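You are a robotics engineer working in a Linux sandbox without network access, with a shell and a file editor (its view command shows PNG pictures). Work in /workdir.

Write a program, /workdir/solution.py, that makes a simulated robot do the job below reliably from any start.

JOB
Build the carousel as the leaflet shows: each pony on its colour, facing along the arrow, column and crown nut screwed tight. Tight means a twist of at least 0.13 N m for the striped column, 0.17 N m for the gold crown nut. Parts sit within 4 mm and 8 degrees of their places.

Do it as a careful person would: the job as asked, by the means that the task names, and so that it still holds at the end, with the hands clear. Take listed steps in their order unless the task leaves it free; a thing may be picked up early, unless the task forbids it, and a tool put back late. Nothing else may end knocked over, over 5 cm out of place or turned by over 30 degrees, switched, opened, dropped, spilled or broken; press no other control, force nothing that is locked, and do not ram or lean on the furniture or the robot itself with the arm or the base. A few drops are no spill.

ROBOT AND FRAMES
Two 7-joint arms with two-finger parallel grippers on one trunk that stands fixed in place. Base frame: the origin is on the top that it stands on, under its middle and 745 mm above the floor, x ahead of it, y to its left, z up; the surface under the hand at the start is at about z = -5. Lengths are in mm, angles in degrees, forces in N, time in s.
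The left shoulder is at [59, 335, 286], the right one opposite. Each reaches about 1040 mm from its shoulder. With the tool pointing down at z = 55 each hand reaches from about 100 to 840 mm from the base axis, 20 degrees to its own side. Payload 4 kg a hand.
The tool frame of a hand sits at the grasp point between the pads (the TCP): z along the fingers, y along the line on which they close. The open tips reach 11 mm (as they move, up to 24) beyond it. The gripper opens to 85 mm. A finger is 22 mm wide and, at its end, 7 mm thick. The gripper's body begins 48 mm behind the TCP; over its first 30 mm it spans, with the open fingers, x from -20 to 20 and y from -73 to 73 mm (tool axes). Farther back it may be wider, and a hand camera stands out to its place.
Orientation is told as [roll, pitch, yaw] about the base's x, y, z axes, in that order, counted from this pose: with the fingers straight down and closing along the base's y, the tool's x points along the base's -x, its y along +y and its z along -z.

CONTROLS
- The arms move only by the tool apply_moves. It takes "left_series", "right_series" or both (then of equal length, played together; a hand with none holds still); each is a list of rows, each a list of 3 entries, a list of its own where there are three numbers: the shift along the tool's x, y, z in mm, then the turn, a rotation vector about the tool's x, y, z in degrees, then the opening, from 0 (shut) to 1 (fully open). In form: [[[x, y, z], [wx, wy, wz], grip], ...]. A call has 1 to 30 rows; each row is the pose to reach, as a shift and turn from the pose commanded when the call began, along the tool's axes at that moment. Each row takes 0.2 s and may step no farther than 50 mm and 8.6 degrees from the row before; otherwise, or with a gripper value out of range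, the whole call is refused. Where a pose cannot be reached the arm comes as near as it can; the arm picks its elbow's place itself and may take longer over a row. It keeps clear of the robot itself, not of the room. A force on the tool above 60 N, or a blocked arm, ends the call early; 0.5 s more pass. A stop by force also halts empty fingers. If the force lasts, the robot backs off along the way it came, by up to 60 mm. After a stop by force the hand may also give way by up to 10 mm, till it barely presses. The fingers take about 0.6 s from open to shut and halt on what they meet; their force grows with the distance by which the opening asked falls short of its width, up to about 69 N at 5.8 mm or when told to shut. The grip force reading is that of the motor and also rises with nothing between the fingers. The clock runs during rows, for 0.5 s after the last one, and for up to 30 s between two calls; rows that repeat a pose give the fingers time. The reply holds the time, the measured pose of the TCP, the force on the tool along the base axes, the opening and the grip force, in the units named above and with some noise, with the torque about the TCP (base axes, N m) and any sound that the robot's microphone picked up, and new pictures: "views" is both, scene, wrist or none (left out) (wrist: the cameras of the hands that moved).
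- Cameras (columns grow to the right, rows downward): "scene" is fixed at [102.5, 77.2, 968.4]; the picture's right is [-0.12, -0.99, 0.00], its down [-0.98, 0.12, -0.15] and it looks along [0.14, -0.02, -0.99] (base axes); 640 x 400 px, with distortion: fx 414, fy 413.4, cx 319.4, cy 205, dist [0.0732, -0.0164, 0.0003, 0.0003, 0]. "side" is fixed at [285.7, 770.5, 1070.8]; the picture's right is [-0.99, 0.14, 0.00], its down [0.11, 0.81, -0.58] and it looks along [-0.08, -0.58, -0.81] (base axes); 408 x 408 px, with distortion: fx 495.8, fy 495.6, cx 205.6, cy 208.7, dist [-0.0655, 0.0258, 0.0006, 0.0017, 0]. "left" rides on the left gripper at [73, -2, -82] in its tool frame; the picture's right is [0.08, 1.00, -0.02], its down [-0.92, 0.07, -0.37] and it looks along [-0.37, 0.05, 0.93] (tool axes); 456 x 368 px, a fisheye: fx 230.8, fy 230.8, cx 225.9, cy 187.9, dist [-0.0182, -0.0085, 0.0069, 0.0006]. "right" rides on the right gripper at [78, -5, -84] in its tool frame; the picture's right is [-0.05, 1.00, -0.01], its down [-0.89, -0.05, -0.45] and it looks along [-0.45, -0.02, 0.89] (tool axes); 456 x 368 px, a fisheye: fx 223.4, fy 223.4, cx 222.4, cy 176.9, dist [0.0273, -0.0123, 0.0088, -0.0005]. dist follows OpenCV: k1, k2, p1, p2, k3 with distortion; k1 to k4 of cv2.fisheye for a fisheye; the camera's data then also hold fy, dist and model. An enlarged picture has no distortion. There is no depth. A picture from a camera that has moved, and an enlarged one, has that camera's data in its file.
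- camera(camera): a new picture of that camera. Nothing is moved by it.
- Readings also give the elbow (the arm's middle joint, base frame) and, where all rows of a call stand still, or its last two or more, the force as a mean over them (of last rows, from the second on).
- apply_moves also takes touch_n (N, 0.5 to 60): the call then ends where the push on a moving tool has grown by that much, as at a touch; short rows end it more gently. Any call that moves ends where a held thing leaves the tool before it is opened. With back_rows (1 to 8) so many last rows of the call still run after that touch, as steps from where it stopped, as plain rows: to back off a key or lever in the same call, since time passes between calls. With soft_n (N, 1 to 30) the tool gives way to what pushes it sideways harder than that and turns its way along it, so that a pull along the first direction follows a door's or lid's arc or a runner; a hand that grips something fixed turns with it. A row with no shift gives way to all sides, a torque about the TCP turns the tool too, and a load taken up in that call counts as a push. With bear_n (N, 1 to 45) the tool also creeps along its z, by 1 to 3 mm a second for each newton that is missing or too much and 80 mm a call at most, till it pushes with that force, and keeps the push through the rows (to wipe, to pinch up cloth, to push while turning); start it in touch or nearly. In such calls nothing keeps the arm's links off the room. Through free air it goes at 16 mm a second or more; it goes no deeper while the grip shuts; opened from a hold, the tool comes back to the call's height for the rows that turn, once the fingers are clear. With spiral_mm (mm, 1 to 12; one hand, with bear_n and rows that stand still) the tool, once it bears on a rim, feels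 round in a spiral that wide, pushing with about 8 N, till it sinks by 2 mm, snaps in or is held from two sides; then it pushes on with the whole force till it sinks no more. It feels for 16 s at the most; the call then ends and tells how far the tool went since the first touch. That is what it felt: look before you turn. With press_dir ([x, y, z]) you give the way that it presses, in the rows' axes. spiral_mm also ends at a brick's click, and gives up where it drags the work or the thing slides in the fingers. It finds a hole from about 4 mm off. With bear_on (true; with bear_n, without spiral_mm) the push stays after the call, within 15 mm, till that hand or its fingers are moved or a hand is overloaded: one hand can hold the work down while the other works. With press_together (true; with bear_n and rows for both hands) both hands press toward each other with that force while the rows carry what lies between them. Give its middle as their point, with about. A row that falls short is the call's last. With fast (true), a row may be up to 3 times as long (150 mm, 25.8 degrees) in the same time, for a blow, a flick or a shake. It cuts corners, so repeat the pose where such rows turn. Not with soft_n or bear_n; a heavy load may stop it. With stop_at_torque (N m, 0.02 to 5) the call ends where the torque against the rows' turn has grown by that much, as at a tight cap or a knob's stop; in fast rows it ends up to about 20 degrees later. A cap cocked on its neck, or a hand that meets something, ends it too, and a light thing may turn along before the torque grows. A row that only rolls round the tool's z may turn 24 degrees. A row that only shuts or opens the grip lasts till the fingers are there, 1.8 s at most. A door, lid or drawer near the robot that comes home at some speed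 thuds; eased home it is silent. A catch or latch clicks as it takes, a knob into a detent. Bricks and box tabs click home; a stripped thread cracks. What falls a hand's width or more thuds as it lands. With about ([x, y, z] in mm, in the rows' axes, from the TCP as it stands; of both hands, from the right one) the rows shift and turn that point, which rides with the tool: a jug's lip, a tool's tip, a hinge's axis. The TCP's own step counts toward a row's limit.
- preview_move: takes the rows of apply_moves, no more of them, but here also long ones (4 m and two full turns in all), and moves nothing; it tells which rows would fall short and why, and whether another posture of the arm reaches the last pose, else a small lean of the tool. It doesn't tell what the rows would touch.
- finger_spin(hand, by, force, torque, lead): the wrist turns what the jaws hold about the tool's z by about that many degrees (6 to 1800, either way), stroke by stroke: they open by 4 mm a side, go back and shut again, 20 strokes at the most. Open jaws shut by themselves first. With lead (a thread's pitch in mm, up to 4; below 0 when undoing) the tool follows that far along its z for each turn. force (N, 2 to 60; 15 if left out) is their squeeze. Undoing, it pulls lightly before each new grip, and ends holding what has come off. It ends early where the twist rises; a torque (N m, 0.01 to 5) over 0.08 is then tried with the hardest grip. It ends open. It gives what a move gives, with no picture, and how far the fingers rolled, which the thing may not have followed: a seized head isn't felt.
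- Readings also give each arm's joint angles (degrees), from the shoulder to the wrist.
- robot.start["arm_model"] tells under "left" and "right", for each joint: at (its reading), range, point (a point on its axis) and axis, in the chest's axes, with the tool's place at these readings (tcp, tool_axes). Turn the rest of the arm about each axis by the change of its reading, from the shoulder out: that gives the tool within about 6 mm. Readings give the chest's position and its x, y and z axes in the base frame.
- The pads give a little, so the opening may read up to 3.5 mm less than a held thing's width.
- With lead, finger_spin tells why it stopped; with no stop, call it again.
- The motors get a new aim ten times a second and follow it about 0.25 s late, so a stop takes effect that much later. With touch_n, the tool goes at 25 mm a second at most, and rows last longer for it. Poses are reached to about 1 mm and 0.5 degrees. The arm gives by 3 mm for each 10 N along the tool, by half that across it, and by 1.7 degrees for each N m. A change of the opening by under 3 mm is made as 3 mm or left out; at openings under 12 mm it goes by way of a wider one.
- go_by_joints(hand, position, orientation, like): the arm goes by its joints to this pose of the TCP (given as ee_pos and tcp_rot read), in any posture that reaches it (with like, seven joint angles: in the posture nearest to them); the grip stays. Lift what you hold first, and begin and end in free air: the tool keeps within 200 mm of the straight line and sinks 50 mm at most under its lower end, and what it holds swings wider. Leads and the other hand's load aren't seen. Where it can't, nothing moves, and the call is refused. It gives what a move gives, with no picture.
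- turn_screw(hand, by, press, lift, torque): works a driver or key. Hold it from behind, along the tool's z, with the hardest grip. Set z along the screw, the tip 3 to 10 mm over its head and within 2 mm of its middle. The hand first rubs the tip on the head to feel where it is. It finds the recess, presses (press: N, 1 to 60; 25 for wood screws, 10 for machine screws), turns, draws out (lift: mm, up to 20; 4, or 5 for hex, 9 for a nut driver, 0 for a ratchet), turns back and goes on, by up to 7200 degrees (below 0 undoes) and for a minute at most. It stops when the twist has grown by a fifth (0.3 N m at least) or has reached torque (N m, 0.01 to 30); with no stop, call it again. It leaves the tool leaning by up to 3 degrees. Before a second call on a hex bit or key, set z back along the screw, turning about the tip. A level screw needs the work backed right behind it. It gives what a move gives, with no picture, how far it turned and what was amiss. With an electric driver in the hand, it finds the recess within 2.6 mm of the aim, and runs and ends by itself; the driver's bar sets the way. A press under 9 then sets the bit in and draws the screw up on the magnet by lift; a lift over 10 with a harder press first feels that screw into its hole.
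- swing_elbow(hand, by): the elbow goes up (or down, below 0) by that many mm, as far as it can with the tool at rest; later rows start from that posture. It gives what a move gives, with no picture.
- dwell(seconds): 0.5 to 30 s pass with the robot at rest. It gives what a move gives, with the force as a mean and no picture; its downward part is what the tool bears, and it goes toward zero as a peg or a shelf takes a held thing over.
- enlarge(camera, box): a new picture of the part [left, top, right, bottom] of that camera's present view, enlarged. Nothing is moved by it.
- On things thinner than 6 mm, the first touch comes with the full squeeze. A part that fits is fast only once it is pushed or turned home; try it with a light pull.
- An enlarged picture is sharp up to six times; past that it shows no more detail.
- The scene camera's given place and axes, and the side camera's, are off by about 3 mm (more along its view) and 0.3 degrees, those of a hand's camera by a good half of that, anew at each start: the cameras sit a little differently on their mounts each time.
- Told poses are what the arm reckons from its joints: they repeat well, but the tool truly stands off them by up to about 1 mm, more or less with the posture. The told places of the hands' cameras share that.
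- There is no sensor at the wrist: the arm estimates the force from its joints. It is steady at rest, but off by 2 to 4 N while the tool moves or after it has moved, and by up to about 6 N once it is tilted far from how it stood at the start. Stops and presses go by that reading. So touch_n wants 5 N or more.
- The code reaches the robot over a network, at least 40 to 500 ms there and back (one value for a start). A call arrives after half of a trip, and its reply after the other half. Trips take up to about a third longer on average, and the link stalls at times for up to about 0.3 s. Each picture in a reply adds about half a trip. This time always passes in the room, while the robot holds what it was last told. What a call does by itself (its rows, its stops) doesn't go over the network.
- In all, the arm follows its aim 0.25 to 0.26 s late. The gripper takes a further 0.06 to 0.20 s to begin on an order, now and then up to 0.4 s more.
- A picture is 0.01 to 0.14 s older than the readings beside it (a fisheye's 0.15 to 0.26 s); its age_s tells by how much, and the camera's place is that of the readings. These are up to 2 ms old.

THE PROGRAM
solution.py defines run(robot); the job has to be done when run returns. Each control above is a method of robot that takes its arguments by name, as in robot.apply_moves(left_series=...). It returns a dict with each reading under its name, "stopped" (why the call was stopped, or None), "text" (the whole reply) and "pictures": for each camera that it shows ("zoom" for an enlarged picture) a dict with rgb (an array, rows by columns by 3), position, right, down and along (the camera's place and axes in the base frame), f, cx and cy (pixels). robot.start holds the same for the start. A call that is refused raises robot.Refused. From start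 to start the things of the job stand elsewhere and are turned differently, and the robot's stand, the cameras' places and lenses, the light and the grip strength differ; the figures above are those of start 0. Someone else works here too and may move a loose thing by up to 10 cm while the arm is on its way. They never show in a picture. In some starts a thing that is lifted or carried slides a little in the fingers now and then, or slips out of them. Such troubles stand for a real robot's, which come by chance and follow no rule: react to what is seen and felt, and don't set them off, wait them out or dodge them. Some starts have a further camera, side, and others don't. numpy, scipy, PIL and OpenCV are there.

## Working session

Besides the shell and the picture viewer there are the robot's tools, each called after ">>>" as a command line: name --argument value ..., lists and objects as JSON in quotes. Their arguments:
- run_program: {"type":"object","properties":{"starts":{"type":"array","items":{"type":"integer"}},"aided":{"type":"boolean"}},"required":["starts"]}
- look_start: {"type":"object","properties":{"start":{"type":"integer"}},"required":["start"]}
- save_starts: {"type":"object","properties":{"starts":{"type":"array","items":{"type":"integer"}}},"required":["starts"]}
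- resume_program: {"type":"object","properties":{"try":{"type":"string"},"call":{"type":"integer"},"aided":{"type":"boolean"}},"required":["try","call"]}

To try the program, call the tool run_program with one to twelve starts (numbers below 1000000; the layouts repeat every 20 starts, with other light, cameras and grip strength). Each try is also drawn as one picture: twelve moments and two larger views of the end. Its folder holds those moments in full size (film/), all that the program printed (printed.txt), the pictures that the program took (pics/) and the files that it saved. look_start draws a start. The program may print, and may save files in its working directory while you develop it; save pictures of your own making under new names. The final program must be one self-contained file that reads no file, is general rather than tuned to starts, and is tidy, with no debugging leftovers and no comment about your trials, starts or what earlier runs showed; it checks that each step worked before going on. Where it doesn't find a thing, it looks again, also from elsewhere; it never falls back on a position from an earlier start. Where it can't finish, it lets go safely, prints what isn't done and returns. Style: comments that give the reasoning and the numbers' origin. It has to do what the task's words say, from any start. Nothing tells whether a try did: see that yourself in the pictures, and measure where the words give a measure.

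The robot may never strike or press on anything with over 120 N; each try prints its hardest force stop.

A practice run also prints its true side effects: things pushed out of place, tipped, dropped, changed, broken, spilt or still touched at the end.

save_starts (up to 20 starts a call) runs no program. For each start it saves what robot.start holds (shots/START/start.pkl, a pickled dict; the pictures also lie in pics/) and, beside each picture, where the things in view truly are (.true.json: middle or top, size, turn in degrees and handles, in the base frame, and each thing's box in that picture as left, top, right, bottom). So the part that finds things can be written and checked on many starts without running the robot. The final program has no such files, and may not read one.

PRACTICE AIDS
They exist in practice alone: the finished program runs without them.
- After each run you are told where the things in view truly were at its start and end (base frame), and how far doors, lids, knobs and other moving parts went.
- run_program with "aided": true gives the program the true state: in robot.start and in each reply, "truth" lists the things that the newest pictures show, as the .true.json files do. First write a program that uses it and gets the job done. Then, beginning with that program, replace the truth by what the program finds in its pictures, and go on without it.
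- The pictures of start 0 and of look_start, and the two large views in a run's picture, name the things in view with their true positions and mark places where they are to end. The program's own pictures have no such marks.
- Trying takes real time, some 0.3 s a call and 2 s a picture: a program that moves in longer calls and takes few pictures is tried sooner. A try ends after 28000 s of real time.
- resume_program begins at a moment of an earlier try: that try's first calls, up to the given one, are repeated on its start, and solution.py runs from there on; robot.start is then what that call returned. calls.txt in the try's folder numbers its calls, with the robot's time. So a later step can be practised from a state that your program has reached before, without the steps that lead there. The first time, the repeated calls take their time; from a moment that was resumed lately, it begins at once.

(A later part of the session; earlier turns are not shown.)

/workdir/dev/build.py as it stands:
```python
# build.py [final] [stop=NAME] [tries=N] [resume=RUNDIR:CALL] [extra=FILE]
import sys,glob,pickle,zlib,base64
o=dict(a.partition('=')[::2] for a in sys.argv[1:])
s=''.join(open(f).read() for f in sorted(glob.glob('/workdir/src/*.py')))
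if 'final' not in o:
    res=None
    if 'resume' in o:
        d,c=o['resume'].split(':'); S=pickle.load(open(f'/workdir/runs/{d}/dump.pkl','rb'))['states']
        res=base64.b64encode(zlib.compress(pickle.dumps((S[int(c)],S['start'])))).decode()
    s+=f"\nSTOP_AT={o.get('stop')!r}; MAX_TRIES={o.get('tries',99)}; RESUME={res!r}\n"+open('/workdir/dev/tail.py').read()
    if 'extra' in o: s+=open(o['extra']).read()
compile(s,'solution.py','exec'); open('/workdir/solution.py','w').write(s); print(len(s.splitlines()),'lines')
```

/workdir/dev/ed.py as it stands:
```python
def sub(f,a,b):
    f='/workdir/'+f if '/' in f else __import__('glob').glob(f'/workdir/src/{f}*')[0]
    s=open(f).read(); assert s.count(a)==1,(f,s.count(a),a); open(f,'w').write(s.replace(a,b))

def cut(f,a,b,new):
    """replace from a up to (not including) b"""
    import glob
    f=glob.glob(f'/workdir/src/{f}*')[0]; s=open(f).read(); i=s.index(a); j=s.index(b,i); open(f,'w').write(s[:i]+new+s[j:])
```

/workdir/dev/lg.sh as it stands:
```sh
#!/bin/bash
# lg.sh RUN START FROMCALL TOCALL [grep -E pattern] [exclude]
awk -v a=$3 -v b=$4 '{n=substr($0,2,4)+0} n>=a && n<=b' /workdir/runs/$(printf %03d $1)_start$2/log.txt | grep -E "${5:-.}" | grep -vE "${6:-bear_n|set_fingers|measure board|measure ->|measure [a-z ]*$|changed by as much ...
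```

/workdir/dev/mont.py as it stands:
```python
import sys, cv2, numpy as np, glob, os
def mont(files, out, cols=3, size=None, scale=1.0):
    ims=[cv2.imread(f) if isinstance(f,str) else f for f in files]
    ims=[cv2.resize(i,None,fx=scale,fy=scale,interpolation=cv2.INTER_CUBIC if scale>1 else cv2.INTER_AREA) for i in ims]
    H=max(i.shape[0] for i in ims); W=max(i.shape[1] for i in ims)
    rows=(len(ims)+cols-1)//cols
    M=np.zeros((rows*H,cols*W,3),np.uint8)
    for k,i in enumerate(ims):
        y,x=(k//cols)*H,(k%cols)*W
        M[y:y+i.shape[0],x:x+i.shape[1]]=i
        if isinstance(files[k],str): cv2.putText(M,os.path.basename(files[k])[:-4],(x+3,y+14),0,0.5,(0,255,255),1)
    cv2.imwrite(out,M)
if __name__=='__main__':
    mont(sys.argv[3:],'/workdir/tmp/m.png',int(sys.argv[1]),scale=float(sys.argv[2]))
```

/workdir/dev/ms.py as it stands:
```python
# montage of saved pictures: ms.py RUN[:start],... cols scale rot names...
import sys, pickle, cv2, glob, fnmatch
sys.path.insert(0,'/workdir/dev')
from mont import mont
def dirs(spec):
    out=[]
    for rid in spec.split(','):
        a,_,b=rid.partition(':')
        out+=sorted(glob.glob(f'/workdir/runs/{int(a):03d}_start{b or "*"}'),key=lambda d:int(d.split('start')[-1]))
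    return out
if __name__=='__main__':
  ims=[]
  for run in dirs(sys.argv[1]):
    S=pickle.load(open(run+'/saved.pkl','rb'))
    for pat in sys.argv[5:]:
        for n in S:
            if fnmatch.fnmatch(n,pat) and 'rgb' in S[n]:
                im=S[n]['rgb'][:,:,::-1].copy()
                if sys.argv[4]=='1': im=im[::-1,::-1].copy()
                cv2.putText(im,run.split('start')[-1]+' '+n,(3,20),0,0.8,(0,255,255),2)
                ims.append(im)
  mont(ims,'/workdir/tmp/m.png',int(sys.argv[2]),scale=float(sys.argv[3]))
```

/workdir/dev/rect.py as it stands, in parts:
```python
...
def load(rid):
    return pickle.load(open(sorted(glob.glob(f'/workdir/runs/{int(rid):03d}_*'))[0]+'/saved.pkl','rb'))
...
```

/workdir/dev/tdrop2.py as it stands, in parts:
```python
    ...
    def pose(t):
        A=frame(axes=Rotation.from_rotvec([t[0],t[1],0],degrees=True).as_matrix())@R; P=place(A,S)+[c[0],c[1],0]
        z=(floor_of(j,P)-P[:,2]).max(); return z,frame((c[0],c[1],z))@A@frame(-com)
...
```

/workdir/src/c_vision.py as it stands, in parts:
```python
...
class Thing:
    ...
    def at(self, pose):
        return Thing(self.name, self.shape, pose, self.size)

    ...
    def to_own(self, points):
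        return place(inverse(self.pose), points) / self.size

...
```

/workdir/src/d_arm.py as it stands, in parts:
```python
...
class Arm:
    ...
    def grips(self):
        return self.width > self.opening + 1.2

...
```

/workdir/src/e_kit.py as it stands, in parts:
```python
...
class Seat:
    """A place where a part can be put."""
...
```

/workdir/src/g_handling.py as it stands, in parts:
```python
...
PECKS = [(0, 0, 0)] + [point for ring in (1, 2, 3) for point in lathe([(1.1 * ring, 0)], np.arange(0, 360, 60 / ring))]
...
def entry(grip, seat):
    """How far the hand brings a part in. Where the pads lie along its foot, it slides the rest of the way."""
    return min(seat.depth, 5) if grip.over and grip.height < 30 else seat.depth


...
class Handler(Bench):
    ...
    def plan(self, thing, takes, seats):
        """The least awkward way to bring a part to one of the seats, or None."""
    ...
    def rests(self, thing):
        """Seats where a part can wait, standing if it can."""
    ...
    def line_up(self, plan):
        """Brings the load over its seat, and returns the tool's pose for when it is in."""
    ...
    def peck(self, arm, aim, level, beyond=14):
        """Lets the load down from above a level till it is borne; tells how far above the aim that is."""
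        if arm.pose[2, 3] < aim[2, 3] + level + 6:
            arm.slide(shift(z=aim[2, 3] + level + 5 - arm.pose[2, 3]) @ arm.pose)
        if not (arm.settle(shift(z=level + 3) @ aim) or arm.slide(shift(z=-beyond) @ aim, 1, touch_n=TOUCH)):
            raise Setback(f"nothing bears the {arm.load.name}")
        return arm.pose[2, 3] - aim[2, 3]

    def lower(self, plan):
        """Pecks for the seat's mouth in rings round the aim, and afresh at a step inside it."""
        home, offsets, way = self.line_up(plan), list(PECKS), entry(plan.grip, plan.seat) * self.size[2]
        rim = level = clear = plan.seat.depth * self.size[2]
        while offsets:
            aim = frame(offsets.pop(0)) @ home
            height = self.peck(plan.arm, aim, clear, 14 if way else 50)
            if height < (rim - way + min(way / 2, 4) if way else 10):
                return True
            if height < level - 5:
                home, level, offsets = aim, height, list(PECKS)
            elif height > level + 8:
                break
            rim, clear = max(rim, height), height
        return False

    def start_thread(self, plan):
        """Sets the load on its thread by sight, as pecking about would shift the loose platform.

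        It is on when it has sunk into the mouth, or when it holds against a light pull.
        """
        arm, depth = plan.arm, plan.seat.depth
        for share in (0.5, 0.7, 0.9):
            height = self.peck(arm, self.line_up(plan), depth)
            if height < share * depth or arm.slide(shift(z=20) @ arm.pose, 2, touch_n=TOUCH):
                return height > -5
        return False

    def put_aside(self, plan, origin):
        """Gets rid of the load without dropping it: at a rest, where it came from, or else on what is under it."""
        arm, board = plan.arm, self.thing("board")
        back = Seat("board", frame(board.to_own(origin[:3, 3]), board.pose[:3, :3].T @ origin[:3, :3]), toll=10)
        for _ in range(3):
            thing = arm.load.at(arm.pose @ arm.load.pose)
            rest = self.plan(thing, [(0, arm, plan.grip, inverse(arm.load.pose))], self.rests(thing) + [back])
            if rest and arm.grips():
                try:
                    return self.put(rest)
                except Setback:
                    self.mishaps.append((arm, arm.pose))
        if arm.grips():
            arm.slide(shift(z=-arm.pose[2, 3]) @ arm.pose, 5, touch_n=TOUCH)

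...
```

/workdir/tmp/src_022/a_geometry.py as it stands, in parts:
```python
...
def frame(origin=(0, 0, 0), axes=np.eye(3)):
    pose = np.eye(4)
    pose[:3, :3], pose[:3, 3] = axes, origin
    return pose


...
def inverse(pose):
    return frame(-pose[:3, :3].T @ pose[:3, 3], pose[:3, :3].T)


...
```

```bash
cd /workdir && cat > tmp/e1.py <<'EOF'
import sys; sys.path.insert(0,'dev')
from ed import *
cut('g_','    def lower(self, plan):','    def start_thread','''    def lower(self, plan):
        """Pecks for the seat's mouth in rings round the aim, and afresh at a step inside it."""
        home, offsets, way = self.line_up(plan), list(PECKS), entry(plan.grip, plan.seat) * self.size[2]
        level = clear = depth = plan.seat.depth * self.size[2]
        felt = {}
        while offsets:
            offset = offsets.pop(0)
            aim = frame(offset) @ home
            clear = felt[offset] = self.peck(plan.arm, aim, clear, 14 if way else 50)
            if clear < (max(depth, *felt.values()) - way + min(way / 2, 4) if way else 10):
                return True
            deepest = min(felt, key=felt.get)
            if way < depth and felt[deepest] < max(felt.values()) - 1.2:    # the pads may stop it that soon
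                if deepest == offset:
                    return True
                offsets.insert(0, deepest)
            elif clear < level - 5:
                home, level, offsets = aim, clear, list(PECKS)
            elif clear > level + 8:
                break
        return False

''')
cut('g_','        back = Seat("board"','            if rest and arm.grips():','''        back = Seat("board", frame(board.to_own(origin[:3, 3]), board.pose[:3, :3].T @ origin[:3, :3]))
        for attempt in range(3):
            thing, take = arm.load.at(arm.pose @ arm.load.pose), (0, arm, plan.grip, inverse(arm.load.pose))
            choices = [self.rests(thing), [back]]
            if (attempt + (plan.seat.base == "board")) % 2:    # what has just failed at one rest would at the next
                choices.reverse()
            rest = self.plan(thing, [take], choices[0]) or self.plan(thing, [take], choices[1])
''')
EOF
python3 tmp/e1.py && sed -n '/def lower/,/def start_thread/p' src/g_handling.py; cat dev/tplan.py | head -60
```

```text
    def lower(self, plan):
        """Pecks for the seat's mouth in rings round the aim, and afresh at a step inside it."""
        home, offsets, way = self.line_up(plan), list(PECKS), entry(plan.grip, plan.seat) * self.size[2]
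        level = clear = depth = plan.seat.depth * self.size[2]
        felt = {}
        while offsets:
            offset = offsets.pop(0)
            aim = frame(offset) @ home
            clear = felt[offset] = self.peck(plan.arm, aim, clear, 14 if way else 50)
            if clear < (max(depth, *felt.values()) - way + min(way / 2, 4) if way else 10):
                return True
            deepest = min(felt, key=felt.get)
            if way < depth and felt[deepest] < max(felt.values()) - 1.2:    # the pads may stop it that soon
                if deepest == offset:
                    return True
                offsets.insert(0, deepest)
            elif clear < level - 5:
                home, level, offsets = aim, clear, list(PECKS)
            elif clear > level + 8:
                break
        return False

    def start_thread(self, plan):
exec(open('/workdir/dev/lib.py').read())
KEY = {"nut": "crown nut", "board": "work board", "platform": "carousel platform", "column": "striped column", "canopy": "striped canopy", "pennant": "blue pennant"}
def layout(s,rng):
    T={}
    for f in glob.glob(f'/workdir/shots/{s}/pics/*.true.json'):
        for t in json.load(open(f))['things']: T[t['name']]=t
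    g=lambda n: next((t for k,t in T.items() if KEY.get(n,n.replace(' pony',' carousel pony')) in k),None)
    j=Job(FakeRobot(s)); sx=g('board')['size'][0]/660; j.size=np.array([sx,sx,g('column')['size'][2]/130]); j.parked=set(j.arms)
    zb=g('column')['centre'][2]-65*j.size[2]
    j.poses['board']=upright([*g('board')['centre'][:2],zb],g('board')['yaw'])
    for n in PARTS:
        t=g(n)
        if t is None: continue
        R=upright((0,0,0),t['yaw'])
        if t['tilt']>30: R=upright((0,0,0),rng.uniform(0,360))@turn(X,min(t['tilt'],115)*rng.choice([-1,1]))
        th=j.thing(n,R); P=frame(t['centre']-th.middle)@R
        if t['tilt']>30:
            b=j.thing('board').to_own(np.array(t['centre'])); fl=zb-(0 if abs(b[0])<330 and abs(b[1])<140 else 5.7)
            P[2,3]+=fl-j.thing(n,P).to_base(th.shape.corners)[:,2].min()
        j.poses[n]=P
    return j
def ptxt(p): return f"{p[:3,3].round()} y{heading(p):.0f} l{180-lean(p):.0f}"
if __name__=='__main__':
  rng=np.random.default_rng(int(sys.argv[1]))
  for s in eval(sys.argv[2]):
    j=layout(s,rng); out=[]
    for n in SEATS:
        for k in range(4):
            if n not in j.poses: break
            th=j.thing(n); t0=time.time(); c=th.to_base(th.shape.corners)
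            try: j.vantage(th.middle,165+np.ptp(c[:,2])/2,(-60,60),c[::5],n)
            except Setback: out.append('NOLOOK')
            t1=time.time()
            off=inverse(j.goal(SEATS[n]))@th.pose
            p=j.choose(th,off); t2=time.time()
            if p is None: out.append(f'{n[:3]}:NOPLAN({t2-t1:.0f}s)'); break
            g=j.goal(p.seat)
            out.append(f'{n[:3]}:{p.arm.side[0]}{180-lean(th.pose@p.hold):.0f}>{p.seat.base[:2]}{"_" if lean(g)>30 else ""}'+(f'({t2-t1:.0f}s)' if t2-t1>2.5 else '')+(f'h{p.grip.height}' if n=='pennant' else ''))
            j.poses[n]=g@turn(Z,p.seat.sweep*(n=='pennant'))
            if p.seat.base!='board' and (n!='pennant' or abs(wrap(heading(j.poses[n])-heading(j.goal(SEATS[n]))))<7): break
        j.poses[n]=j.goal(SEATS[n])@shift(z=-THREAD*(n in TIGHT)); j.built.append(n)
    print(s,' '.join(out),flush=True)
```

```bash
cd /workdir && cat > tmp/e1.py <<'EOF'
import sys; sys.path.insert(0,'dev')
from ed import *
cut('g_','    def lower(self, plan):','    def start_thread','''    def lower(self, plan):
        """Pecks for the seat's mouth in rings round the aim, and afresh at a step inside it."""
        home, offsets, way = self.line_up(plan), list(PECKS), entry(plan.grip, plan.seat) * self.size[2]
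        level = height = depth = plan.seat.depth * self.size[2]
        felt = {}
        while offsets and height < level + 8:
            offset = offsets.pop(0)
            height = felt[offset] = self.peck(plan.arm, frame(offset) @ home, height, 14 if way else 50)
            rim, deepest = max(felt.values()), min(felt, key=felt.get)
            if height < (max(depth, rim) - way + min(way / 2, 4) if way else 10):
                return True
            if way < depth and felt[deepest] < rim - 1.2:    # pads that lie along its foot may stop it that soon
                if deepest == offset:
                    return True
                offsets.insert(0, deepest)
            elif height < level - 5:
                home, level, offsets = frame(offset) @ home, height, list(PECKS)
        return False

''')
EOF
python3 tmp/e1.py && (cd dev && timeout 500 python3 tplan.py 1 "range(0,20,2)" & cd dev && timeout 500 python3 tplan.py 1 "range(1,20,2)"; wait); cd /workdir && python3 dev/build.py
```

```text
0 col:l0>pl tea:r0>pl pur:l0>pl pin:r0>pl yel:r15>pl can:l0>co nut:l0>ca pen:l32>nuh22 pen:r0>nuh53
1 col:r0>pl tea:l0>pl pur:r0>pl pin:r0>pl yel:l0>pl can:l0>co nut:l0>bo nut:r22>ca pen:r26>nuh53 pen:l0>nuh53
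2 col:l0>pl tea:l0>pl pur:r0>pl pin:r0>pl yel:r0>pl can:r0>co nut:l45>bo(3s) nut:l0>ca pen:r19>bo_(4s)h53 pen:l35>nuh22 pen:r0>nuh53
3 col:l0>pl tea:r0>pl pur:r0>pl pin:r0>pl yel:r0>pl can:r0>co nut:l20>bo nut:r22>ca pen:r22>bo_(4s)h54.260578375950075 pen:r35>nuh22 pen:r0>nuh53
5 col:l0>pl tea:r0>pl pur:r0>pl pin:r0>pl yel:r0>pl can:r0>co nut:l2>bo nut:r22>ca pen:l22>bo_(4s)h27.716783273139775 pen:l35>nuh22 pen:l0>nuh53
4 col:l0>pl tea:l0>pl pur:r0>pl pin:r0>pl yel:r0>pl can:l15>co nut:l7>bo_(8s) nut:r33>bo nut:l22>ca pen:l3>nuh22 pen:l0>nuh53
7 col:l0>pl tea:r0>pl pur:l0>pl pin:r0>pl yel:r0>pl can:r0>co nut:l17>bo nut:r7>bo nut:r0>ca pen:r3>nuh22 pen:r0>nuh53
9 col:r0>pl tea:r0>pl pur:r0>pl pin:r0>pl yel:r15>pl can:l0>co nut:l10>bo nut:r22>ca pen:r7>nuh22 pen:r0>nuh53
6 col:l0>pl tea:r0>pl pur:r0>pl pin:r0>pl yel:r0>pl can:l0>co nut:l30>bo_(8s) nut:r45>bo(3s) nut:r0>ca pen:l0>bo_(6s)h53 pen:l35>nuh22 pen:r0>nuh53
11 col:l0>pl tea:r0>pl pur:r0>pl pin:r0>pl yel:r30>pl can:r0>co nut:l42>bo(5s) nut:l0>ca pen:r36>nuh22 pen:l0>nuh53
8 col:l0>pl tea:r0>pl pur:r0>pl pin:r0>pl yel:r0>pl can:l0>co nut:l35>bo(4s) nut:r0>ca pen:r17>nuh22 pen:l0>nuh53
13 col:l0>pl tea:r0>pl pur:l0>pl pin:r0>pl yel:r0>pl can:r0>co nut:r0>bo_(9s) nut:r45>bo(3s) nut:r0>ca pen:r7>nuh22 pen:l0>nuh53
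10 col:l0>pl tea:r0>pl pur:l0>pl pin:r30>pl yel:l0>pl can:l0>co nut:l45>bo(6s) nut:r0>ca pen:l7>nuh22 pen:r0>nuh53
15 col:r0>pl tea:l0>pl pur:l0>pl pin:r0>pl yel:r0>pl can:r0>co nut:l9>bo nut:l8>bo nut:r0>ca pen:l3>bo_(7s)h53 pen:l35>nuh22 pen:r0>nuh53
12 col:l0>pl tea:l0>pl pur:r0>pl pin:r0>pl yel:r0>pl can:r0>co nut:l3>bo_(10s) nut:l45>bo(3s) nut:r0>ca pen:r0>bo_(4s)h42.917213576983016 pen:r35>nuh22 pen:l0>nuh53
17 col:l0>pl tea:l0>pl pur:r0>pl pin:r0>pl yel:l0>pl can:r0>co nut:l10>bo nut:l21>bo nut:r0>ca pen:l17>bo_(4s)h53 pen:l35>nuh22 pen:l0>nuh53
14 col:l0>pl tea:r0>pl pur:r0>pl pin:r0>pl yel:r0>pl can:r0>co nut:l2>bo nut:l22>ca pen:r35>nuh22 pen:l0>nuh53
19 col:l0>pl tea:l0>pl pur:r0>pl pin:r0>pl yel:r0>pl can:l0>co nut:l7>bo_(5s) nut:l35>bo(4s) nut:r22>ca pen:r8>nuh22 pen:l0>nuh53
16 col:l0>pl tea:l0>pl pur:r0>pl pin:r0>pl yel:r0>pl can:l0>co nut:l20>bo nut:r22>ca pen:l17>nuh22 pen:l0>nuh53
18 col:l0>pl tea:r0>pl pur:r0>pl pin:r0>pl yel:r0>pl can:r0>co nut:l1>bo_(8s) nut:l45>bo(3s) nut:l0>ca pen:l25>nuh22 pen:r0>nuh53
1864 lines
```

```bash
cd /workdir && ls runs | tail -5 && grep -c "deepest" solution.py src/g_handling.py && grep -n -i "x_drop\|on purpose\|DROP" solution.py | head; tail -5 solution.py; wc -l solution.py
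```

```text
022_start47
022_start48
022_start49
022_start50
022_start51
solution.py:4
src/g_handling.py:4
1525:        """Gets rid of the load without dropping it: at a rest, where it came from, or else on what is under it."""
        say("halted", loud=True)
    except Exception:
        say(traceback.format_exc()[-900:], loud=True)
    say("built", len(DEV.job.built) - 1, "tries", len(getattr(DEV, "tries", [])), f"cpu {time.process_time() - DEV.cpu:.0f} pics {len(DEV.saved)}", loud=True)
    pickle.dump(dict(views=DEV.saved, states=STATES), open("dump.pkl", "wb"))
1864 solution.py
```

>>> run_program --starts '[52,53,54,55,56,57,58,59,60,61,62,63]' --aided false

```text
start 52: the simulator could not run this start; take another

start 53: the simulator could not run this start; take another

start 54: the simulator could not run this start; take another

start 55: the simulator could not run this start; take another

start 56: the simulator could not run this start; take another

start 57: the simulator could not run this start; take another

start 58: the simulator could not run this start; take another

start 59: the simulator could not run this start; take another

start 60: the simulator could not run this start; take another

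start 61: the simulator could not run this start; take another

start 62: the simulator could not run this start; take another

start 63: the simulator could not run this start; take another
```

```bash
cd /workdir && ls -lt runs | head -5; df -h /workdir /tmp | cat; du -sh runs tmp; free -m; ps aux --sort=-%cpu | head -8
```

```text
total 492
drwxr-xr-x 4 agent agent  4096 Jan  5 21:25 023_start60
drwxr-xr-x 4 agent agent  4096 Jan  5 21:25 023_start53
drwxr-xr-x 4 agent agent  4096 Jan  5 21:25 023_start61
drwxr-xr-x 4 agent agent  4096 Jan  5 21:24 023_start57
Filesystem      Size  Used Avail Use% Mounted on
/dev/vda        252G  5.5G   76G   7% /
/dev/vda        252G  5.5G   76G   7% /
4.0G	runs
72M	tmp
               total        used        free      shared  buff/cache   available
Mem:            3983         323        3705          13         157        3660
Swap:              0           0           0
USER       PID %CPU %MEM    VSZ   RSS TTY      STAT START   TIME COMMAND
root      6652  0.5  0.0      0     0 ?        I    16:58   1:34 [kdamond.0]
root         1  0.4  0.3  67520 14604 ?        S<Ll 07:37   3:52 /process_api --firecracker-init --addr 0.0.0.0:2024 --max-ws-buffer-size 32768 --block-local-connections --log-vsock-port 5002 --control-vsock-port 5001 --listen-vsock-port 2024 --tcp-readiness-only --auth-required
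root     10084  0.1  0.0      0     0 ?        I    21:13   0:01 [kworker/1:1-mm_percpu_wq]
root      9972  0.1  0.0      0     0 ?        I    21:06   0:01 [kworker/0:1-virtio_vsock]
root        15  0.0  0.0      0     0 ?        I    07:37   0:09 [rcu_preempt]
root     10083  0.0  0.0      0     0 ?        I    21:10   0:00 [kworker/u8:2-flush-254:0]
```

>>> look_start --start 0

```text
clock: 0.0
left_ee_pos: [464.9, 281.7, 260.0]
left_tcp_rot: [0.0, 0.1, 0.0]
left_wrist_force: [0.0, 0.0, 0.0]
left_ft_torque: [0.0, 0.0, 0.0]
left_grip_width: 85.3
left_gripper_force: 0.2
left_joint angles: [-15.6, 18.9, -29.9, 95.4, 10.0, 68.4, 163.4]
left_elbow: [186.9, 372.1, 685.0]
right_ee_pos: [448.2, -104.0, 281.8]
right_tcp_rot: [0.1, -0.1, 0.0]
right_wrist_force: [0.0, 0.0, 0.0]
right_ft_torque: [0.0, 0.0, 0.0]
right_grip_width: 85.3
right_gripper_force: 0.0
right_joint angles: [8.4, 23.8, -32.3, 85.1, 12.9, 74.7, 138.1]
right_elbow: [225.9, -312.0, 672.0]
chest position: [0.1, 0.0, 285.7]
chest axes: [[1.0, 0.0002, 0.0], [-0.0002, 1.0, 0.0], [0.0, 0.0, 1.0]]
pictures: runs/024_start0/pics/000_scene.png, runs/024_start0/pics/000_right.png, runs/024_start0/pics/000_left.png, runs/024_start0/pics/000_side.png
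```

```bash
cd /workdir && for d in runs/023_start*; do echo $d $(ls $d | wc -l) $(ls $d/pics 2>/dev/null | wc -l) $(stat -c %y $d | cut -c12-19); done; ls -la runs/023_start60 | head -20; tail -3 runs/023_start60/log.txt runs/023_start60/calls.txt runs/023_start60/printed.txt 2>&1 | cut -c1-200
```

```text
runs/023_start52 142 174 21:24:22
runs/023_start53 156 146 21:25:05
runs/023_start54 114 148 21:22:59
runs/023_start55 122 134 21:23:30
runs/023_start56 112 134 21:20:49
runs/023_start57 140 134 21:24:40
runs/023_start58 106 132 21:20:35
runs/023_start59 126 142 21:24:17
runs/023_start60 108 128 21:25:07
runs/023_start61 144 164 21:25:04
runs/023_start62 116 134 21:22:20
runs/023_start63 114 138 21:21:46
total 7952
drwxr-xr-x  4 agent agent  4096 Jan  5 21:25 .
drwxr-xr-x 91 agent agent  4096 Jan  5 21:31 ..
drwxr-xr-x  2 agent agent 36864 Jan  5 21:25 .link
-rw-r--r--  1 agent agent 59420 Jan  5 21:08 f001_0.jpg
-rw-r--r--  1 agent agent 64598 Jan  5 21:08 f001_1.jpg
-rw-r--r--  1 agent agent 59468 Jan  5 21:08 f002_0.jpg
-rw-r--r--  1 agent agent 64840 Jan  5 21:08 f002_1.jpg
-rw-r--r--  1 agent agent 59574 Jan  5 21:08 f003_0.jpg
-rw-r--r--  1 agent agent 64857 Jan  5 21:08 f003_1.jpg
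-rw-r--r--  1 agent agent 55505 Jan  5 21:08 f004_0.jpg
-rw-r--r--  1 agent agent 49234 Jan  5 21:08 f004_1.jpg
-rw-r--r--  1 agent agent 71092 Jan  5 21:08 f005_0.jpg
-rw-r--r--  1 agent agent 74141 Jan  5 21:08 f005_1.jpg
-rw-r--r--  1 agent agent 65876 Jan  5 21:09 f007_0.jpg
-rw-r--r--  1 agent agent 65794 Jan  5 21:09 f007_1.jpg
-rw-r--r--  1 agent agent 64619 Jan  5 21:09 f008_0.jpg
-rw-r--r--  1 agent agent 65369 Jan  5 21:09 f008_1.jpg
-rw-r--r--  1 agent agent 78883 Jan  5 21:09 f010_0.jpg
-rw-r--r--  1 agent agent 79100 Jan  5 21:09 f010_1.jpg
tail: option used in invalid context -- 3
```

```bash
cd /workdir && for d in runs/023_start*; do echo "$d $(stat -c %y $d/log.txt | cut -c12-19) adv: $(grep -o 'advance [a-z]*' $d/log.txt | tail -n 1) | $(tail -n 1 $d/log.txt | cut -c1-110)"; grep '!!' $d/log.txt | cut -c1-160; done; ls runs/023_start60 | grep -v '^f[0-9]'
```

```text
runs/023_start52 21:25:05 adv: advance pennant | [ 569  989.5]   release 
[ 356  652.4] !! the nut is not where it was
runs/023_start53 21:25:05 adv: advance canopy | [ 471  874.3]  measure canopy
[ 415  709.3] !! no clear way for the left hand
[ 425  736.2] !! no clear way for the left hand
[ 435  766.4] !! no clear way for the left hand
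[ 445  796.6] !! no clear way for the left hand
[ 455  827.3] !! no clear way for the left hand
[ 465  857.5] !! no clear way for the left hand
runs/023_start54 21:25:07 adv: advance nut | [ 513  822.5]   release 
runs/023_start55 21:25:04 adv: advance nut | [ 460  873.6]   release 
runs/023_start56 21:25:06 adv: advance nut | [ 509  835.3]   set_fingers -> right 0.0 reads 27.1 gf 77.3 T -0.25
[  50  120.2] !! the left hand fell short
runs/023_start57 21:25:06 adv: advance yellow | [ 464  869.5]    set_fingers -> left 12.0 reads 12.0 gf 0.0 T 0.66
[ 388  683.3] !! the yellow pony slipped out of the fingers
runs/023_start58 21:25:07 adv: advance nut | [ 505  873.9]    set_fingers -> right 43.0 reads 43.6 gf 0.0 T 0.08
runs/023_start59 21:25:08 adv: advance yellow | [ 503  861.4]   slide {'touch_n': 7.0} left [1.1 0.3 0.1] [217.  179.2 118.2] yaw -81.1 lean 123.7 F [-1.4  0.
[ 436  750.6] !! the yellow pony slipped out of the fingers
runs/023_start60 21:25:08 adv: advance nut | [ 530  901.5] measure platform
runs/023_start61 21:25:06 adv: advance pennant | [ 592  973.7]   set_fingers -> left 28.0 reads 28.6 gf 0.1 T 0.14
[ 328  534.7] !! the yellow pony slipped out of the fingers
runs/023_start62 21:25:05 adv: advance nut | [ 489  883.1]   release 
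runs/023_start63 21:25:07 adv: advance nut | [ 501  894.4]   bear_n 9 8 [272.5, 13.2, 173.6] [1.1, 0.6, 9.5] q7 -15.50 T 0.09
log.txt
pics
printed.txt
solution.py
```

```bash
cd /workdir; W=200 dev/lg.sh 023 53 385 440 | head -70
```

```text
awk: fatal: cannot open file `/workdir/runs/019_start53/log.txt' for reading: No such file or directory
```

```bash
cd /workdir && W=190 dev/lg.sh 023 56 30 62 | head -40; echo; W=190 dev/lg.sh 023 57 372 470 | grep -v "^.\{14\} *swing\|board m" | head -70
```

```text
awk: fatal: cannot open file `/workdir/runs/019_start56/log.txt' for reading: No such file or directory
awk: fatal: cannot open file `/workdir/runs/019_start57/log.txt' for reading: No such file or directory
```

```bash
cd /workdir && cat dev/lg.sh; W=200 dev/lg.sh 23 53 385 440 | head -70
```

```text
#!/bin/bash
# lg.sh RUN START FROMCALL TOCALL [grep -E pattern] [exclude]
awk -v a=$3 -v b=$4 '{n=substr($0,2,4)+0} n>=a && n<=b' /workdir/runs/$(printf %03d $1)_start$2/log.txt | grep -E "${5:-.}" | grep -vE "${6:-bear_n|set_fingers|measure board|measure ->|measure [a-z ]*$|changed by as much|withdraw|release|grasp|left \[ ?-?[01]\.[0-9]* +-?[01]\.[0-9]* +-?[01]\.[0-9]* *\]}" | sed 's/  */ /g; s/\[ /[/g; s/ \]/]/g; s/^\[\([0-9]*\) [0-9.]*\]/\1/; s/slide {.*} left/sl/; s/moved \[[^]]*\] //; s/ age 0//' | uniq | cut -c1-${W:-170}
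385 fit#82 measure yellow pony m=0.72 [154.5 66.3 4.6] yaw -59.0 lean 9.0 
385 misfit -> yellow pony [114.1 -82.1 -5.2] yaw 113.8 lean 9.0
385 plan -> left h89 tool [149.9 49.4 115.4] yaw -179.5 lean 171.0 to platform tool [277.9 -0.8 121.9] yaw 67.2 lean 180.0 cpu 54
389 fit#84 sight yellow pony m=0.81 [154.4 66.7 4.6] yaw -58.7 lean 8.9 
389 fit#85 sight yellow pony m=0.81 [154.4 66.7 4.6] yaw -58.7 lean 8.9 
393 put 
396 swing -> left [278.2 -1. 157.8] yaw 66.9 lean 179.8 q [57. 22. 0. 109. 0. 49. -123.] like [57. 22. 0. 109. 0. 49. -124.]
398 fit#86 check_load yellow pony m=0.75 [278.4 -1.1 45.7] yaw -172.4 lean 0.2 
398 fit#87 check_load yellow pony m=0.72 [278.4 -1.2 44.8] yaw -172.4 lean 0.2 
398 fit#88 aim platform m=0.72 [283.6 -53.9 27.7] yaw -82.8 lean 0.0 
398 fit#89 aim platform m=0.72 [283.6 -53.9 27.7] yaw -82.8 lean 0.0 
402 sl [-0.2 -0. -14.3] [276.9 -1.9 122.3] yaw 66.3 lean 179.8 F [-0.1 1. 0.3] T -0.02 w 4.8
404 advance yellow pony
405 swing -> left [271.3 54. 192.2] yaw -0.1 lean 179.8 q [50. 14. -3. 114. 1. 52. -53.] like [53. 14. 0. 114. -0. 52. -53.]
411 fit#90 measure yellow pony m=0.65 [276.8 -0.2 9.9] yaw -172.9 lean 2.0 
411 fit#92 misfit platform m=0.59 [283.7 -52.7 27.9] yaw -82.7 lean 0.0 
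411 misfit -> yellow pony [0.2 -0.1 -0.1] yaw -0.2 lean 2.0
411 advance canopy
415 !! no clear way for the left hand
416 swing -> left [400.7 -27.1 120.] yaw 45.0 lean 179.8 q [47. 36. 1. 93. -1. 51. -90.] like [46. 36. 0. 92. -0. 51. -91.]
421 fit#93 measure platform m=0.59 [283.1 -54.1 27.6] yaw -83.0 lean 0.3 
421 spot -> platform m=0.50 [282.9 -54.3 27.8] yaw -82.8 lean 0.3
421 fit#94 measure platform m=0.59 [283.1 -54.1 27.6] yaw -83.0 lean 0.3 
421 spot -> platform m=0.48 [283.3 -54. 27.4] yaw -82.8 lean 0.2
421 fit#95 measure platform m=0.59 [283.1 -54.1 27.6] yaw -83.0 lean 0.3 
421 advance canopy
425 !! no clear way for the left hand
431 fit#97 measure platform m=0.58 [283.3 -53.9 27.9] yaw -82.9 lean 0.4 
431 spot -> platform m=0.50 [283.1 -54.1 28.1] yaw -82.8 lean 0.3
431 fit#98 measure platform m=0.59 [283.3 -53.9 27.9] yaw -82.9 lean 0.4 
431 spot -> platform m=0.47 [283.4 -53.9 27.5] yaw -82.8 lean 0.2
431 fit#99 measure platform m=0.59 [283.3 -53.9 27.9] yaw -82.9 lean 0.4 
431 advance canopy
435 !! no clear way for the left hand
```

```bash
cd /workdir && W=190 dev/lg.sh 23 56 30 62 | head -30; echo; W=170 dev/lg.sh 23 57 372 470 | grep -v "board m" | head -60
```

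```text
30 swing -> left [174.5 -228.1 280.] yaw -109.0 lean 179.9 q [79. 38. 1. 58. -1. 85. 31.] like [78. 38. 0. 58. -0. 84. 31.]
33 fit#9 sight nut m=0.73 [177.3 -218.7 14.] yaw -19.1 lean 90.0 
33 fit#10 sight nut m=0.74 [177.2 -218.7 14.] yaw -19.3 lean 90.0 
37 put 
41 swing -> left [395.1 72.9 70.7] yaw 97.1 lean 111.9 q [64. 78. 22. 52. 13. 111. -146.] like [63. 78. 20. 51. 14. 111. -147.]
44 fit#11 check_load nut m=0.52 [393.4 86.4 23.4] yaw -175.8 lean 21.0 
44 fit#12 check_load nut m=0.52 [393.4 86.4 23.4] yaw -175.8 lean 21.0 
48 sl [-0.2 -0.2 -50.8] [395.2 73.3 23.6] yaw 100.8 lean 113.1 F [0.5 2.6 2.] T -0.15 w 26.9
50 EXTRA left hand out of reach, approached as far as the arm can row 4 (row 4: joint 6 at its end (1 is at the shoulder); short by 14.0 mm and 1.0 degrees)
50 !! the left hand fell short
52 swing -> left [312.1 -82.1 112.4] yaw 45.1 lean 179.8 q [60. 36. 2. 95. -1. 49. -102.] like [58. 36. -0. 95. -0. 49. -103.]
57 fit#13 calibrate pads m=0.83 [314.6 -81.1 112.7] yaw 45.1 lean 179.8 
57 calibrate -> left [-2.4 -0.9 0.3] 0.83
62 fit#14 measure platform m=0.90 [275.8 -26.1 22.9] yaw -93.9 lean 0.4 
62 set_upright None

375 fit#75 measure yellow pony m=0.76 [380.6 234.5 4.] yaw -97.9 lean 9.2 
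375 misfit -> yellow pony [122.7 -190. -5.4] yaw 123.0 lean 9.2
375 plan -> left h89 tool [366.1 223.8 114.8] yaw -173.6 lean 170.8 to platform tool [348.8 10.6 121.6] yaw 64.1 lean 180.0 cpu 33
377 swing -> left [361.3 219.6 152.] yaw -173.6 lean 170.9 q [28. 13. 0. 127. 14. 37. 135.] like [28. 13. 0. 127. 14. 37. 135.]
379 fit#77 sight yellow pony m=0.78 [380.5 234.2 4.] yaw -97.7 lean 9.2 
379 fit#78 sight yellow pony m=0.78 [380.5 234.2 4.] yaw -97.7 lean 9.2 
383 put 
386 stopped: stopped (left hand): the held thing left the tool; the commanded pose is now the measured one
386 plan -> left h89 tool [372. 184.8 170.4] yaw -127.3 lean 172.5 to board tool [378.8 233.1 117.4] yaw -83.0 lean 179.9 cpu 34
386 plan -> left h89 tool [372. 184.8 170.4] yaw -127.3 lean 172.5 to board tool [366.4 223.8 114.8] yaw -173.6 lean 171.0 cpu 34
386 plan -> left h89 tool [372. 184.8 170.4] yaw -127.3 lean 172.5 to board tool [378.8 233.1 117.4] yaw -83.0 lean 179.9 cpu 34
388 !! the yellow pony slipped out of the fingers
389 swing -> left [317.9 56.7 122.1] yaw -134.9 lean 180.0 q [45. 24. -2. 115. 1. 41. 87.] like [47. 24. 0. 116. -0. 40. 88.]
395 fit#79 measure platform m=0.85 [313.5 -29.2 26.6] yaw -130.9 lean 0.2 
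395 advance yellow pony
396 swing -> left [415.1 147.3 244.] yaw -134.9 lean 179.9 q [26. 16. -2. 100. 0. 64. 108.] like [27. 16. -0. 100. -0. 64. 108.]
401 fit#81 measure yellow pony m=0.06 [381.9 192.6 47.9] yaw -51.5 lean 5.9 
401 spot -> yellow pony m=0.44 [335.8 152.1 11.3] yaw -21.2 lean 90.4
401 fit#82 measure yellow pony m=0.20 [339.1 155.5 4.] yaw -73.9 lean 81.6 
401 spot -> yellow pony m=0.52 [363.2 203.1 14.3] yaw -29.6 lean 79.3
401 fit#83 measure yellow pony m=0.29 [361.8 203.3 21.1] yaw -30.3 lean 78.6 
401 fit#84 measure yellow pony m=0.37 [360.8 204.5 22.5] yaw 167.7 lean 93.3 
401 fit#85 measure yellow pony m=0.27 [360.6 203. 25.] yaw 151.6 lean 83.3 
401 fit#86 measure yellow pony m=0.34 [360.5 204.3 23.7] yaw -25.0 lean 96.1 
401 fit#87 measure yellow pony m=0.36 [361.4 203.6 27.3] yaw 141.9 lean 101.8 
403 spot -> yellow pony m=0.62 [361.9 203.2 19.1] yaw -27.7 lean 96.7
409 fit#88 measure yellow pony m=0.71 [361. 204.2 25.6] yaw -29.2 lean 98.5 
409 misfit -> yellow pony [116.9 -154.4 16.9] yaw -168.3 lean 98.5
409 plan -> None
409 plan -> left h93.93405840276074 tool [318.9 115.8 32.4] yaw 60.0 lean 180.0 to board tool [354.6 99. 37.3] yaw 174.2 lean 154.1 cpu 60
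411 swing -> left [319.1 115.5 101.1] yaw 59.7 lean 179.8 q [40. 23. 1. 124. -0. 33. -99.] like [40. 23. -0. 124. 0. 33. -100.]
414 fit#90 sight yellow pony m=0.75 [360. 203.6 25.1] yaw -29.0 lean 97.9 
414 fit#91 sight yellow pony m=0.75 [360. 203.6 25.1] yaw -29.0 lean 97.9 
418 put 
421 swing -> left [355. 98. 82.9] yaw 178.5 lean 154.7 q [21. 26. -1. 136. -86. 20. -115.] like [22. 26. 0. 136. -87. 20. -115.]
424 fit#92 check_load yellow pony m=0.74 [258.6 98.3 37.2] yaw 84.7 lean 90.8 
424 fit#93 check_load yellow pony m=0.72 [258.5 98.1 36.7] yaw 85.0 lean 90.1 
428 sl [0.6 -0.1 -45.3] [354.4 98.9 29.9] yaw 179.3 lean 152.1 F [-2.2 -0.5 4.2] T 0.26 w 4.8
433 advance yellow pony
434 swing -> left [370. 108.1 101.6] yaw -89.9 lean 180.0 q [34. 27. -2. 116. 2. 37. 53.] like [36. 27. 0. 116. -0. 37. 54.]
440 fit#94 measure yellow pony m=0.59 [257.4 102.1 8.3] yaw 82.2 lean 89.3 
440 spot -> yellow pony m=0.58 [257.5 101.5 9.2] yaw 82.4 lean 89.8
440 fit#95 measure yellow pony m=0.59 [257.4 102.1 8.3] yaw 82.2 lean 89.3 
440 spot -> yellow pony m=0.72 [257.6 102.6 7.2] yaw 82.0 lean 88.6
440 fit#96 measure yellow pony m=0.60 [257.4 102.1 8.3] yaw 82.2 lean 89.3 
440 fit#97 measure yellow pony m=0.59 [257.4 102.1 8.3] yaw 82.2 lean 89.3 
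440 fit#98 measure yellow pony m=0.60 [257.4 102.1 8.3] yaw 82.2 lean 89.3 
440 fit#99 measure yellow pony m=0.59 [257.4 102.1 8.3] yaw 82.2 lean 89.3 
440 fit#100 measure yellow pony m=0.59 [257.4 102.1 8.3] yaw 82.2 lean 89.3 
440 misfit -> yellow pony [128.3 -9.3 -0.3] yaw -56.9 lean 89.3
440 plan -> None
440 plan -> left h90 tool [357.3 88.3 30.8] yaw -7.8 lean 145.7 to board tool [375.1 213.2 106.3] yaw 81.6 lean 125.0 cpu 71
442 swing -> left [357.5 88.4 69.5] yaw -7.9 lean 145.6 q [29. 50. -0. 86. -12. 76. -15.] like [29. 51. 0. 86. -12. 76. -15.]
444 fit#102 sight yellow pony m=0.71 [255.3 100.6 9.4] yaw 82.5 lean 90.1 
444 fit#103 sight yellow pony m=0.72 [255.2 100.6 9.4] yaw 82.5 lean 90.1 
448 put 
451 swing -> left [375.2 213.5 169.6] yaw 81.8 lean 125.1 q [54. 41. 2. 103. 35. 82. -154.] like [53. 41. 0. 103. 36. 83. -155.]
454 fit#104 check_load yellow pony m=0.40 [378.1 233.1 38.1] yaw 172.3 lean 0.4 
454 fit#105 check_load yellow pony m=0.44 [378.1 232.8 39.5] yaw 172.2 lean 0.1 
454 fit#106 check_load yellow pony m=0.38 [378.3 233.1 38.] yaw 172.0 lean 0.4 
```

```bash
cd /workdir && grep -n "board m\|canopy\|nut m\|pennant m" runs/023_start53/log.txt | cut -c1-170 | sed 's/  */ /g' | awk 'NR<8 || NR%6==0' | head -20; awk '{n=substr($0,2,4)+0} n>=411 && n<=416' runs/023_start53/log.txt | cut -c1-220; grep "swing -> right" runs/023_start53/log.txt | tail -n 2 | cut -c1-200; sed -n 1,60p dev/lib.py
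```

```text
4:[ 8 8.4] fit#1 spot_board board m=0.70 moved [-0. 12.2 -0. ] [310.4 -36.1 -2.5] yaw -59.5 lean 0.3 
5:[ 8 8.4] fit#2 spot_board board m=0.70 moved [ 0. 0.1 -0. ] [310.4 -36.1 -2.5] yaw -59.5 lean 0.3 
6:[ 8 8.4] fit#3 spot_board board m=0.70 moved [-0. 0.2 -0. ] [310.4 -36. -2.5] yaw -59.5 lean 0.3 
8:[ 8 8.4] spot -> canopy m=0.78 [ 453.7 -211.6 0. ] yaw 57.9 lean 0.5
14:[ 8 8.4] spot -> nut m=0.76 [ 414.5 -342.2 10.8] yaw 84.8 lean 90.0
15:[ 8 8.4] spot -> pennant m=0.82 [244.7 224.2 -2.7] yaw -111.9 lean 0.3
23:[ 18 44.7] fit#6 measure board m=0.05 moved [4.2 3.6 0. ] [314.6 -32.5 -2.5] yaw -59.6 lean 0.0 
34:[ 26 60.3] fit#9 measure nut m=0.51 moved [ 0.1 -0.3 -0.3] [ 405.6 -345.1 16.4] yaw 82.3 lean 86.3 
44:[ 34 69.7] fit#12 measure nut m=0.61 moved [-0. -0.1 -0. ] [ 405.8 -345.9 16.9] yaw 81.8 lean 85.6 
62:[ 53 110.5] fit#18 check_load nut m=0.68 moved [0. 0.3 0.8] [389. 9. 29.2] yaw 19.8 lean 22.3 
268:[ 265 413.4] fit#36 measure board m=0.13 moved [0.4 0.3 0. ] [304.2 -42.3 5.8] yaw -59.6 lean 0.0 
410:[ 379 629.7] fit#80 measure board m=0.11 moved [-1.5 -1. 0. ] [304.7 -42.6 5.8] yaw -59.2 lean 0.0 
468:[ 421 722.3] advance canopy
494:[ 441 783.0] advance canopy
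520:[ 461 843.8] advance canopy
[ 411  702.3]   fit#90 measure yellow pony m=0.65 moved [ 0.  0. -0.] [276.8  -0.2   9.9] yaw -172.9 lean 2.0 
[ 411  702.3]   fit#91 measure board m=0.20 moved [-0.   0.7  0. ] [305.2 -41.1   5.8] yaw -58.7 lean 0.0 
[ 411  702.3]  measure -> True size [0.996 0.996 1.054]
[ 411  702.3]   fit#92 misfit platform m=0.59 moved [ 0.3 -0.1  0.2] [283.7 -52.7  27.9] yaw -82.7 lean 0.0 
[ 411  702.3]  misfit -> yellow pony [ 0.2 -0.1 -0.1] yaw -0.2 lean 2.0
[ 411  702.3] advance canopy
[ 411  702.3]  measure canopy
[ 415  709.3] !! no clear way for the left hand
[ 415  709.3] measure platform
[ 416  713.7]  swing -> left [400.7 -27.1 120. ] yaw 45.0 lean 179.8 q [ 47.  36.   1.  93.  -1.  51. -90.] like [ 46.  36.   0.  92.  -0.  51. -91.]
[ 416  713.7]  set_fingers -> left 85.0 reads 84.8 gf 0.0 T -0.06
[ 267  421.8]    swing -> right [ 199.9 -572.   380.3] yaw 29.9 lean 179.9 q [-59.  -5.   1.  98.   0.  87.  90.] like [-60.  -5.   0.  97.  -0.  87.  90.]
[ 267  421.8]   swing -> right [ 199.9 -572.   380.3] yaw 29.9 lean 179.9 q [-59.  -5.   1.  98.   0.  87.  90.] like [-60.  -5.   0.  97.  -0.  87.  90.]
import os; os.environ["OMP_NUM_THREADS"]=os.environ["OPENBLAS_NUM_THREADS"]="1"
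import sys,glob,pickle,time,json
sys.path.insert(0,'/workdir/dev')
from mont import mont
from ms import dirs
for _f in sorted(glob.glob('/workdir/src/*.py')): exec(compile(open(_f).read(),_f,'exec'))
np.set_printoptions(precision=2,suppress=True,linewidth=200)
def data(spec='9,10'):
    return {int(d.split('start')[-1]):pickle.load(open(d+'/saved.pkl','rb')) for d in dirs(spec)}
def TR(S,key):
    for p in S.values():
        for t in p.get('truth') or p.get('readings',{}).get('truth',[]):
            if key in t['name']: return t
def sizes(S):
    sx=TR(S,'board')['size'][0]/660; sz=TR(S,'column')['size'][2]/130
    return np.array([sx,sx,sz])
def mkview(p,off=(0,0,0)):
    if p.get('tool') is None: return View(p)
    return View(p,p['tool'][:3,:3]@np.array(off,float),[Thing('hand',gripper_shape(round(p['width'])),p['tool'])])
def overlay(view,things,text='',k=2,others=(),gain=1.0,spacing=1.0):
    im=cv2.resize(np.clip(view.rgb[:,:,::-1]*gain,0,255).astype(np.uint8),None,fx=k,fy=k,interpolation=cv2.INTER_CUBIC)
    for th in things:
        P,N,col,_=th.outline(view,spacing,[o for o in others if o.name!=th.name])
        if not len(P): continue
        w=max(0.3,0.7*view.grain(P.mean(0))); off,ev=edges_across(view,P,N,col,3*w+1); E=(ev*np.exp(-0.5*(off/w)**2)).max(1)
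        for (u,v),e in zip((view.pixels(P)+0.5)*k-0.5,E):
            cv2.circle(im,(int(u*8),int(v*8)),8,(255,255,0) if e>0.5 else (0,0,255),-1,cv2.LINE_AA,3)
    cv2.putText(im,text,(3,int(12*k)),0,0.45*k,(0,255,255),max(1,int(k)))
    return im
def truepose(S,key,shape):
    t=TR(S,key); sz=sizes(S)
    mid=(shape.corners.min(0)+shape.corners.max(0))/2*sz
    return upright(t['centre'],t['yaw'])@frame(-mid)
def dump(run,start): return pickle.load(open(f'/workdir/runs/{run:03d}_start{start}/dump.pkl','rb'))
def dview(p):
    p=dict(p,rgb=cv2.imdecode(p['rgb'],1))
    return View(p,p['offset'],[Thing('hand',gripper_shape(round(p['width'])),p['tool'])] if p['tool'] is not None else [])
class FakeRobot:
    class Refused(Exception): pass
    def __init__(s,start): s.start=pickle.load(open(f'/workdir/shots/{start%20}/start.pkl','rb'))
def fakejob(start,st):
    j=Job(FakeRobot(start)); j.poses,j.size,j.built=dict(st['poses']),st['size'],list(st['built']); return j
```

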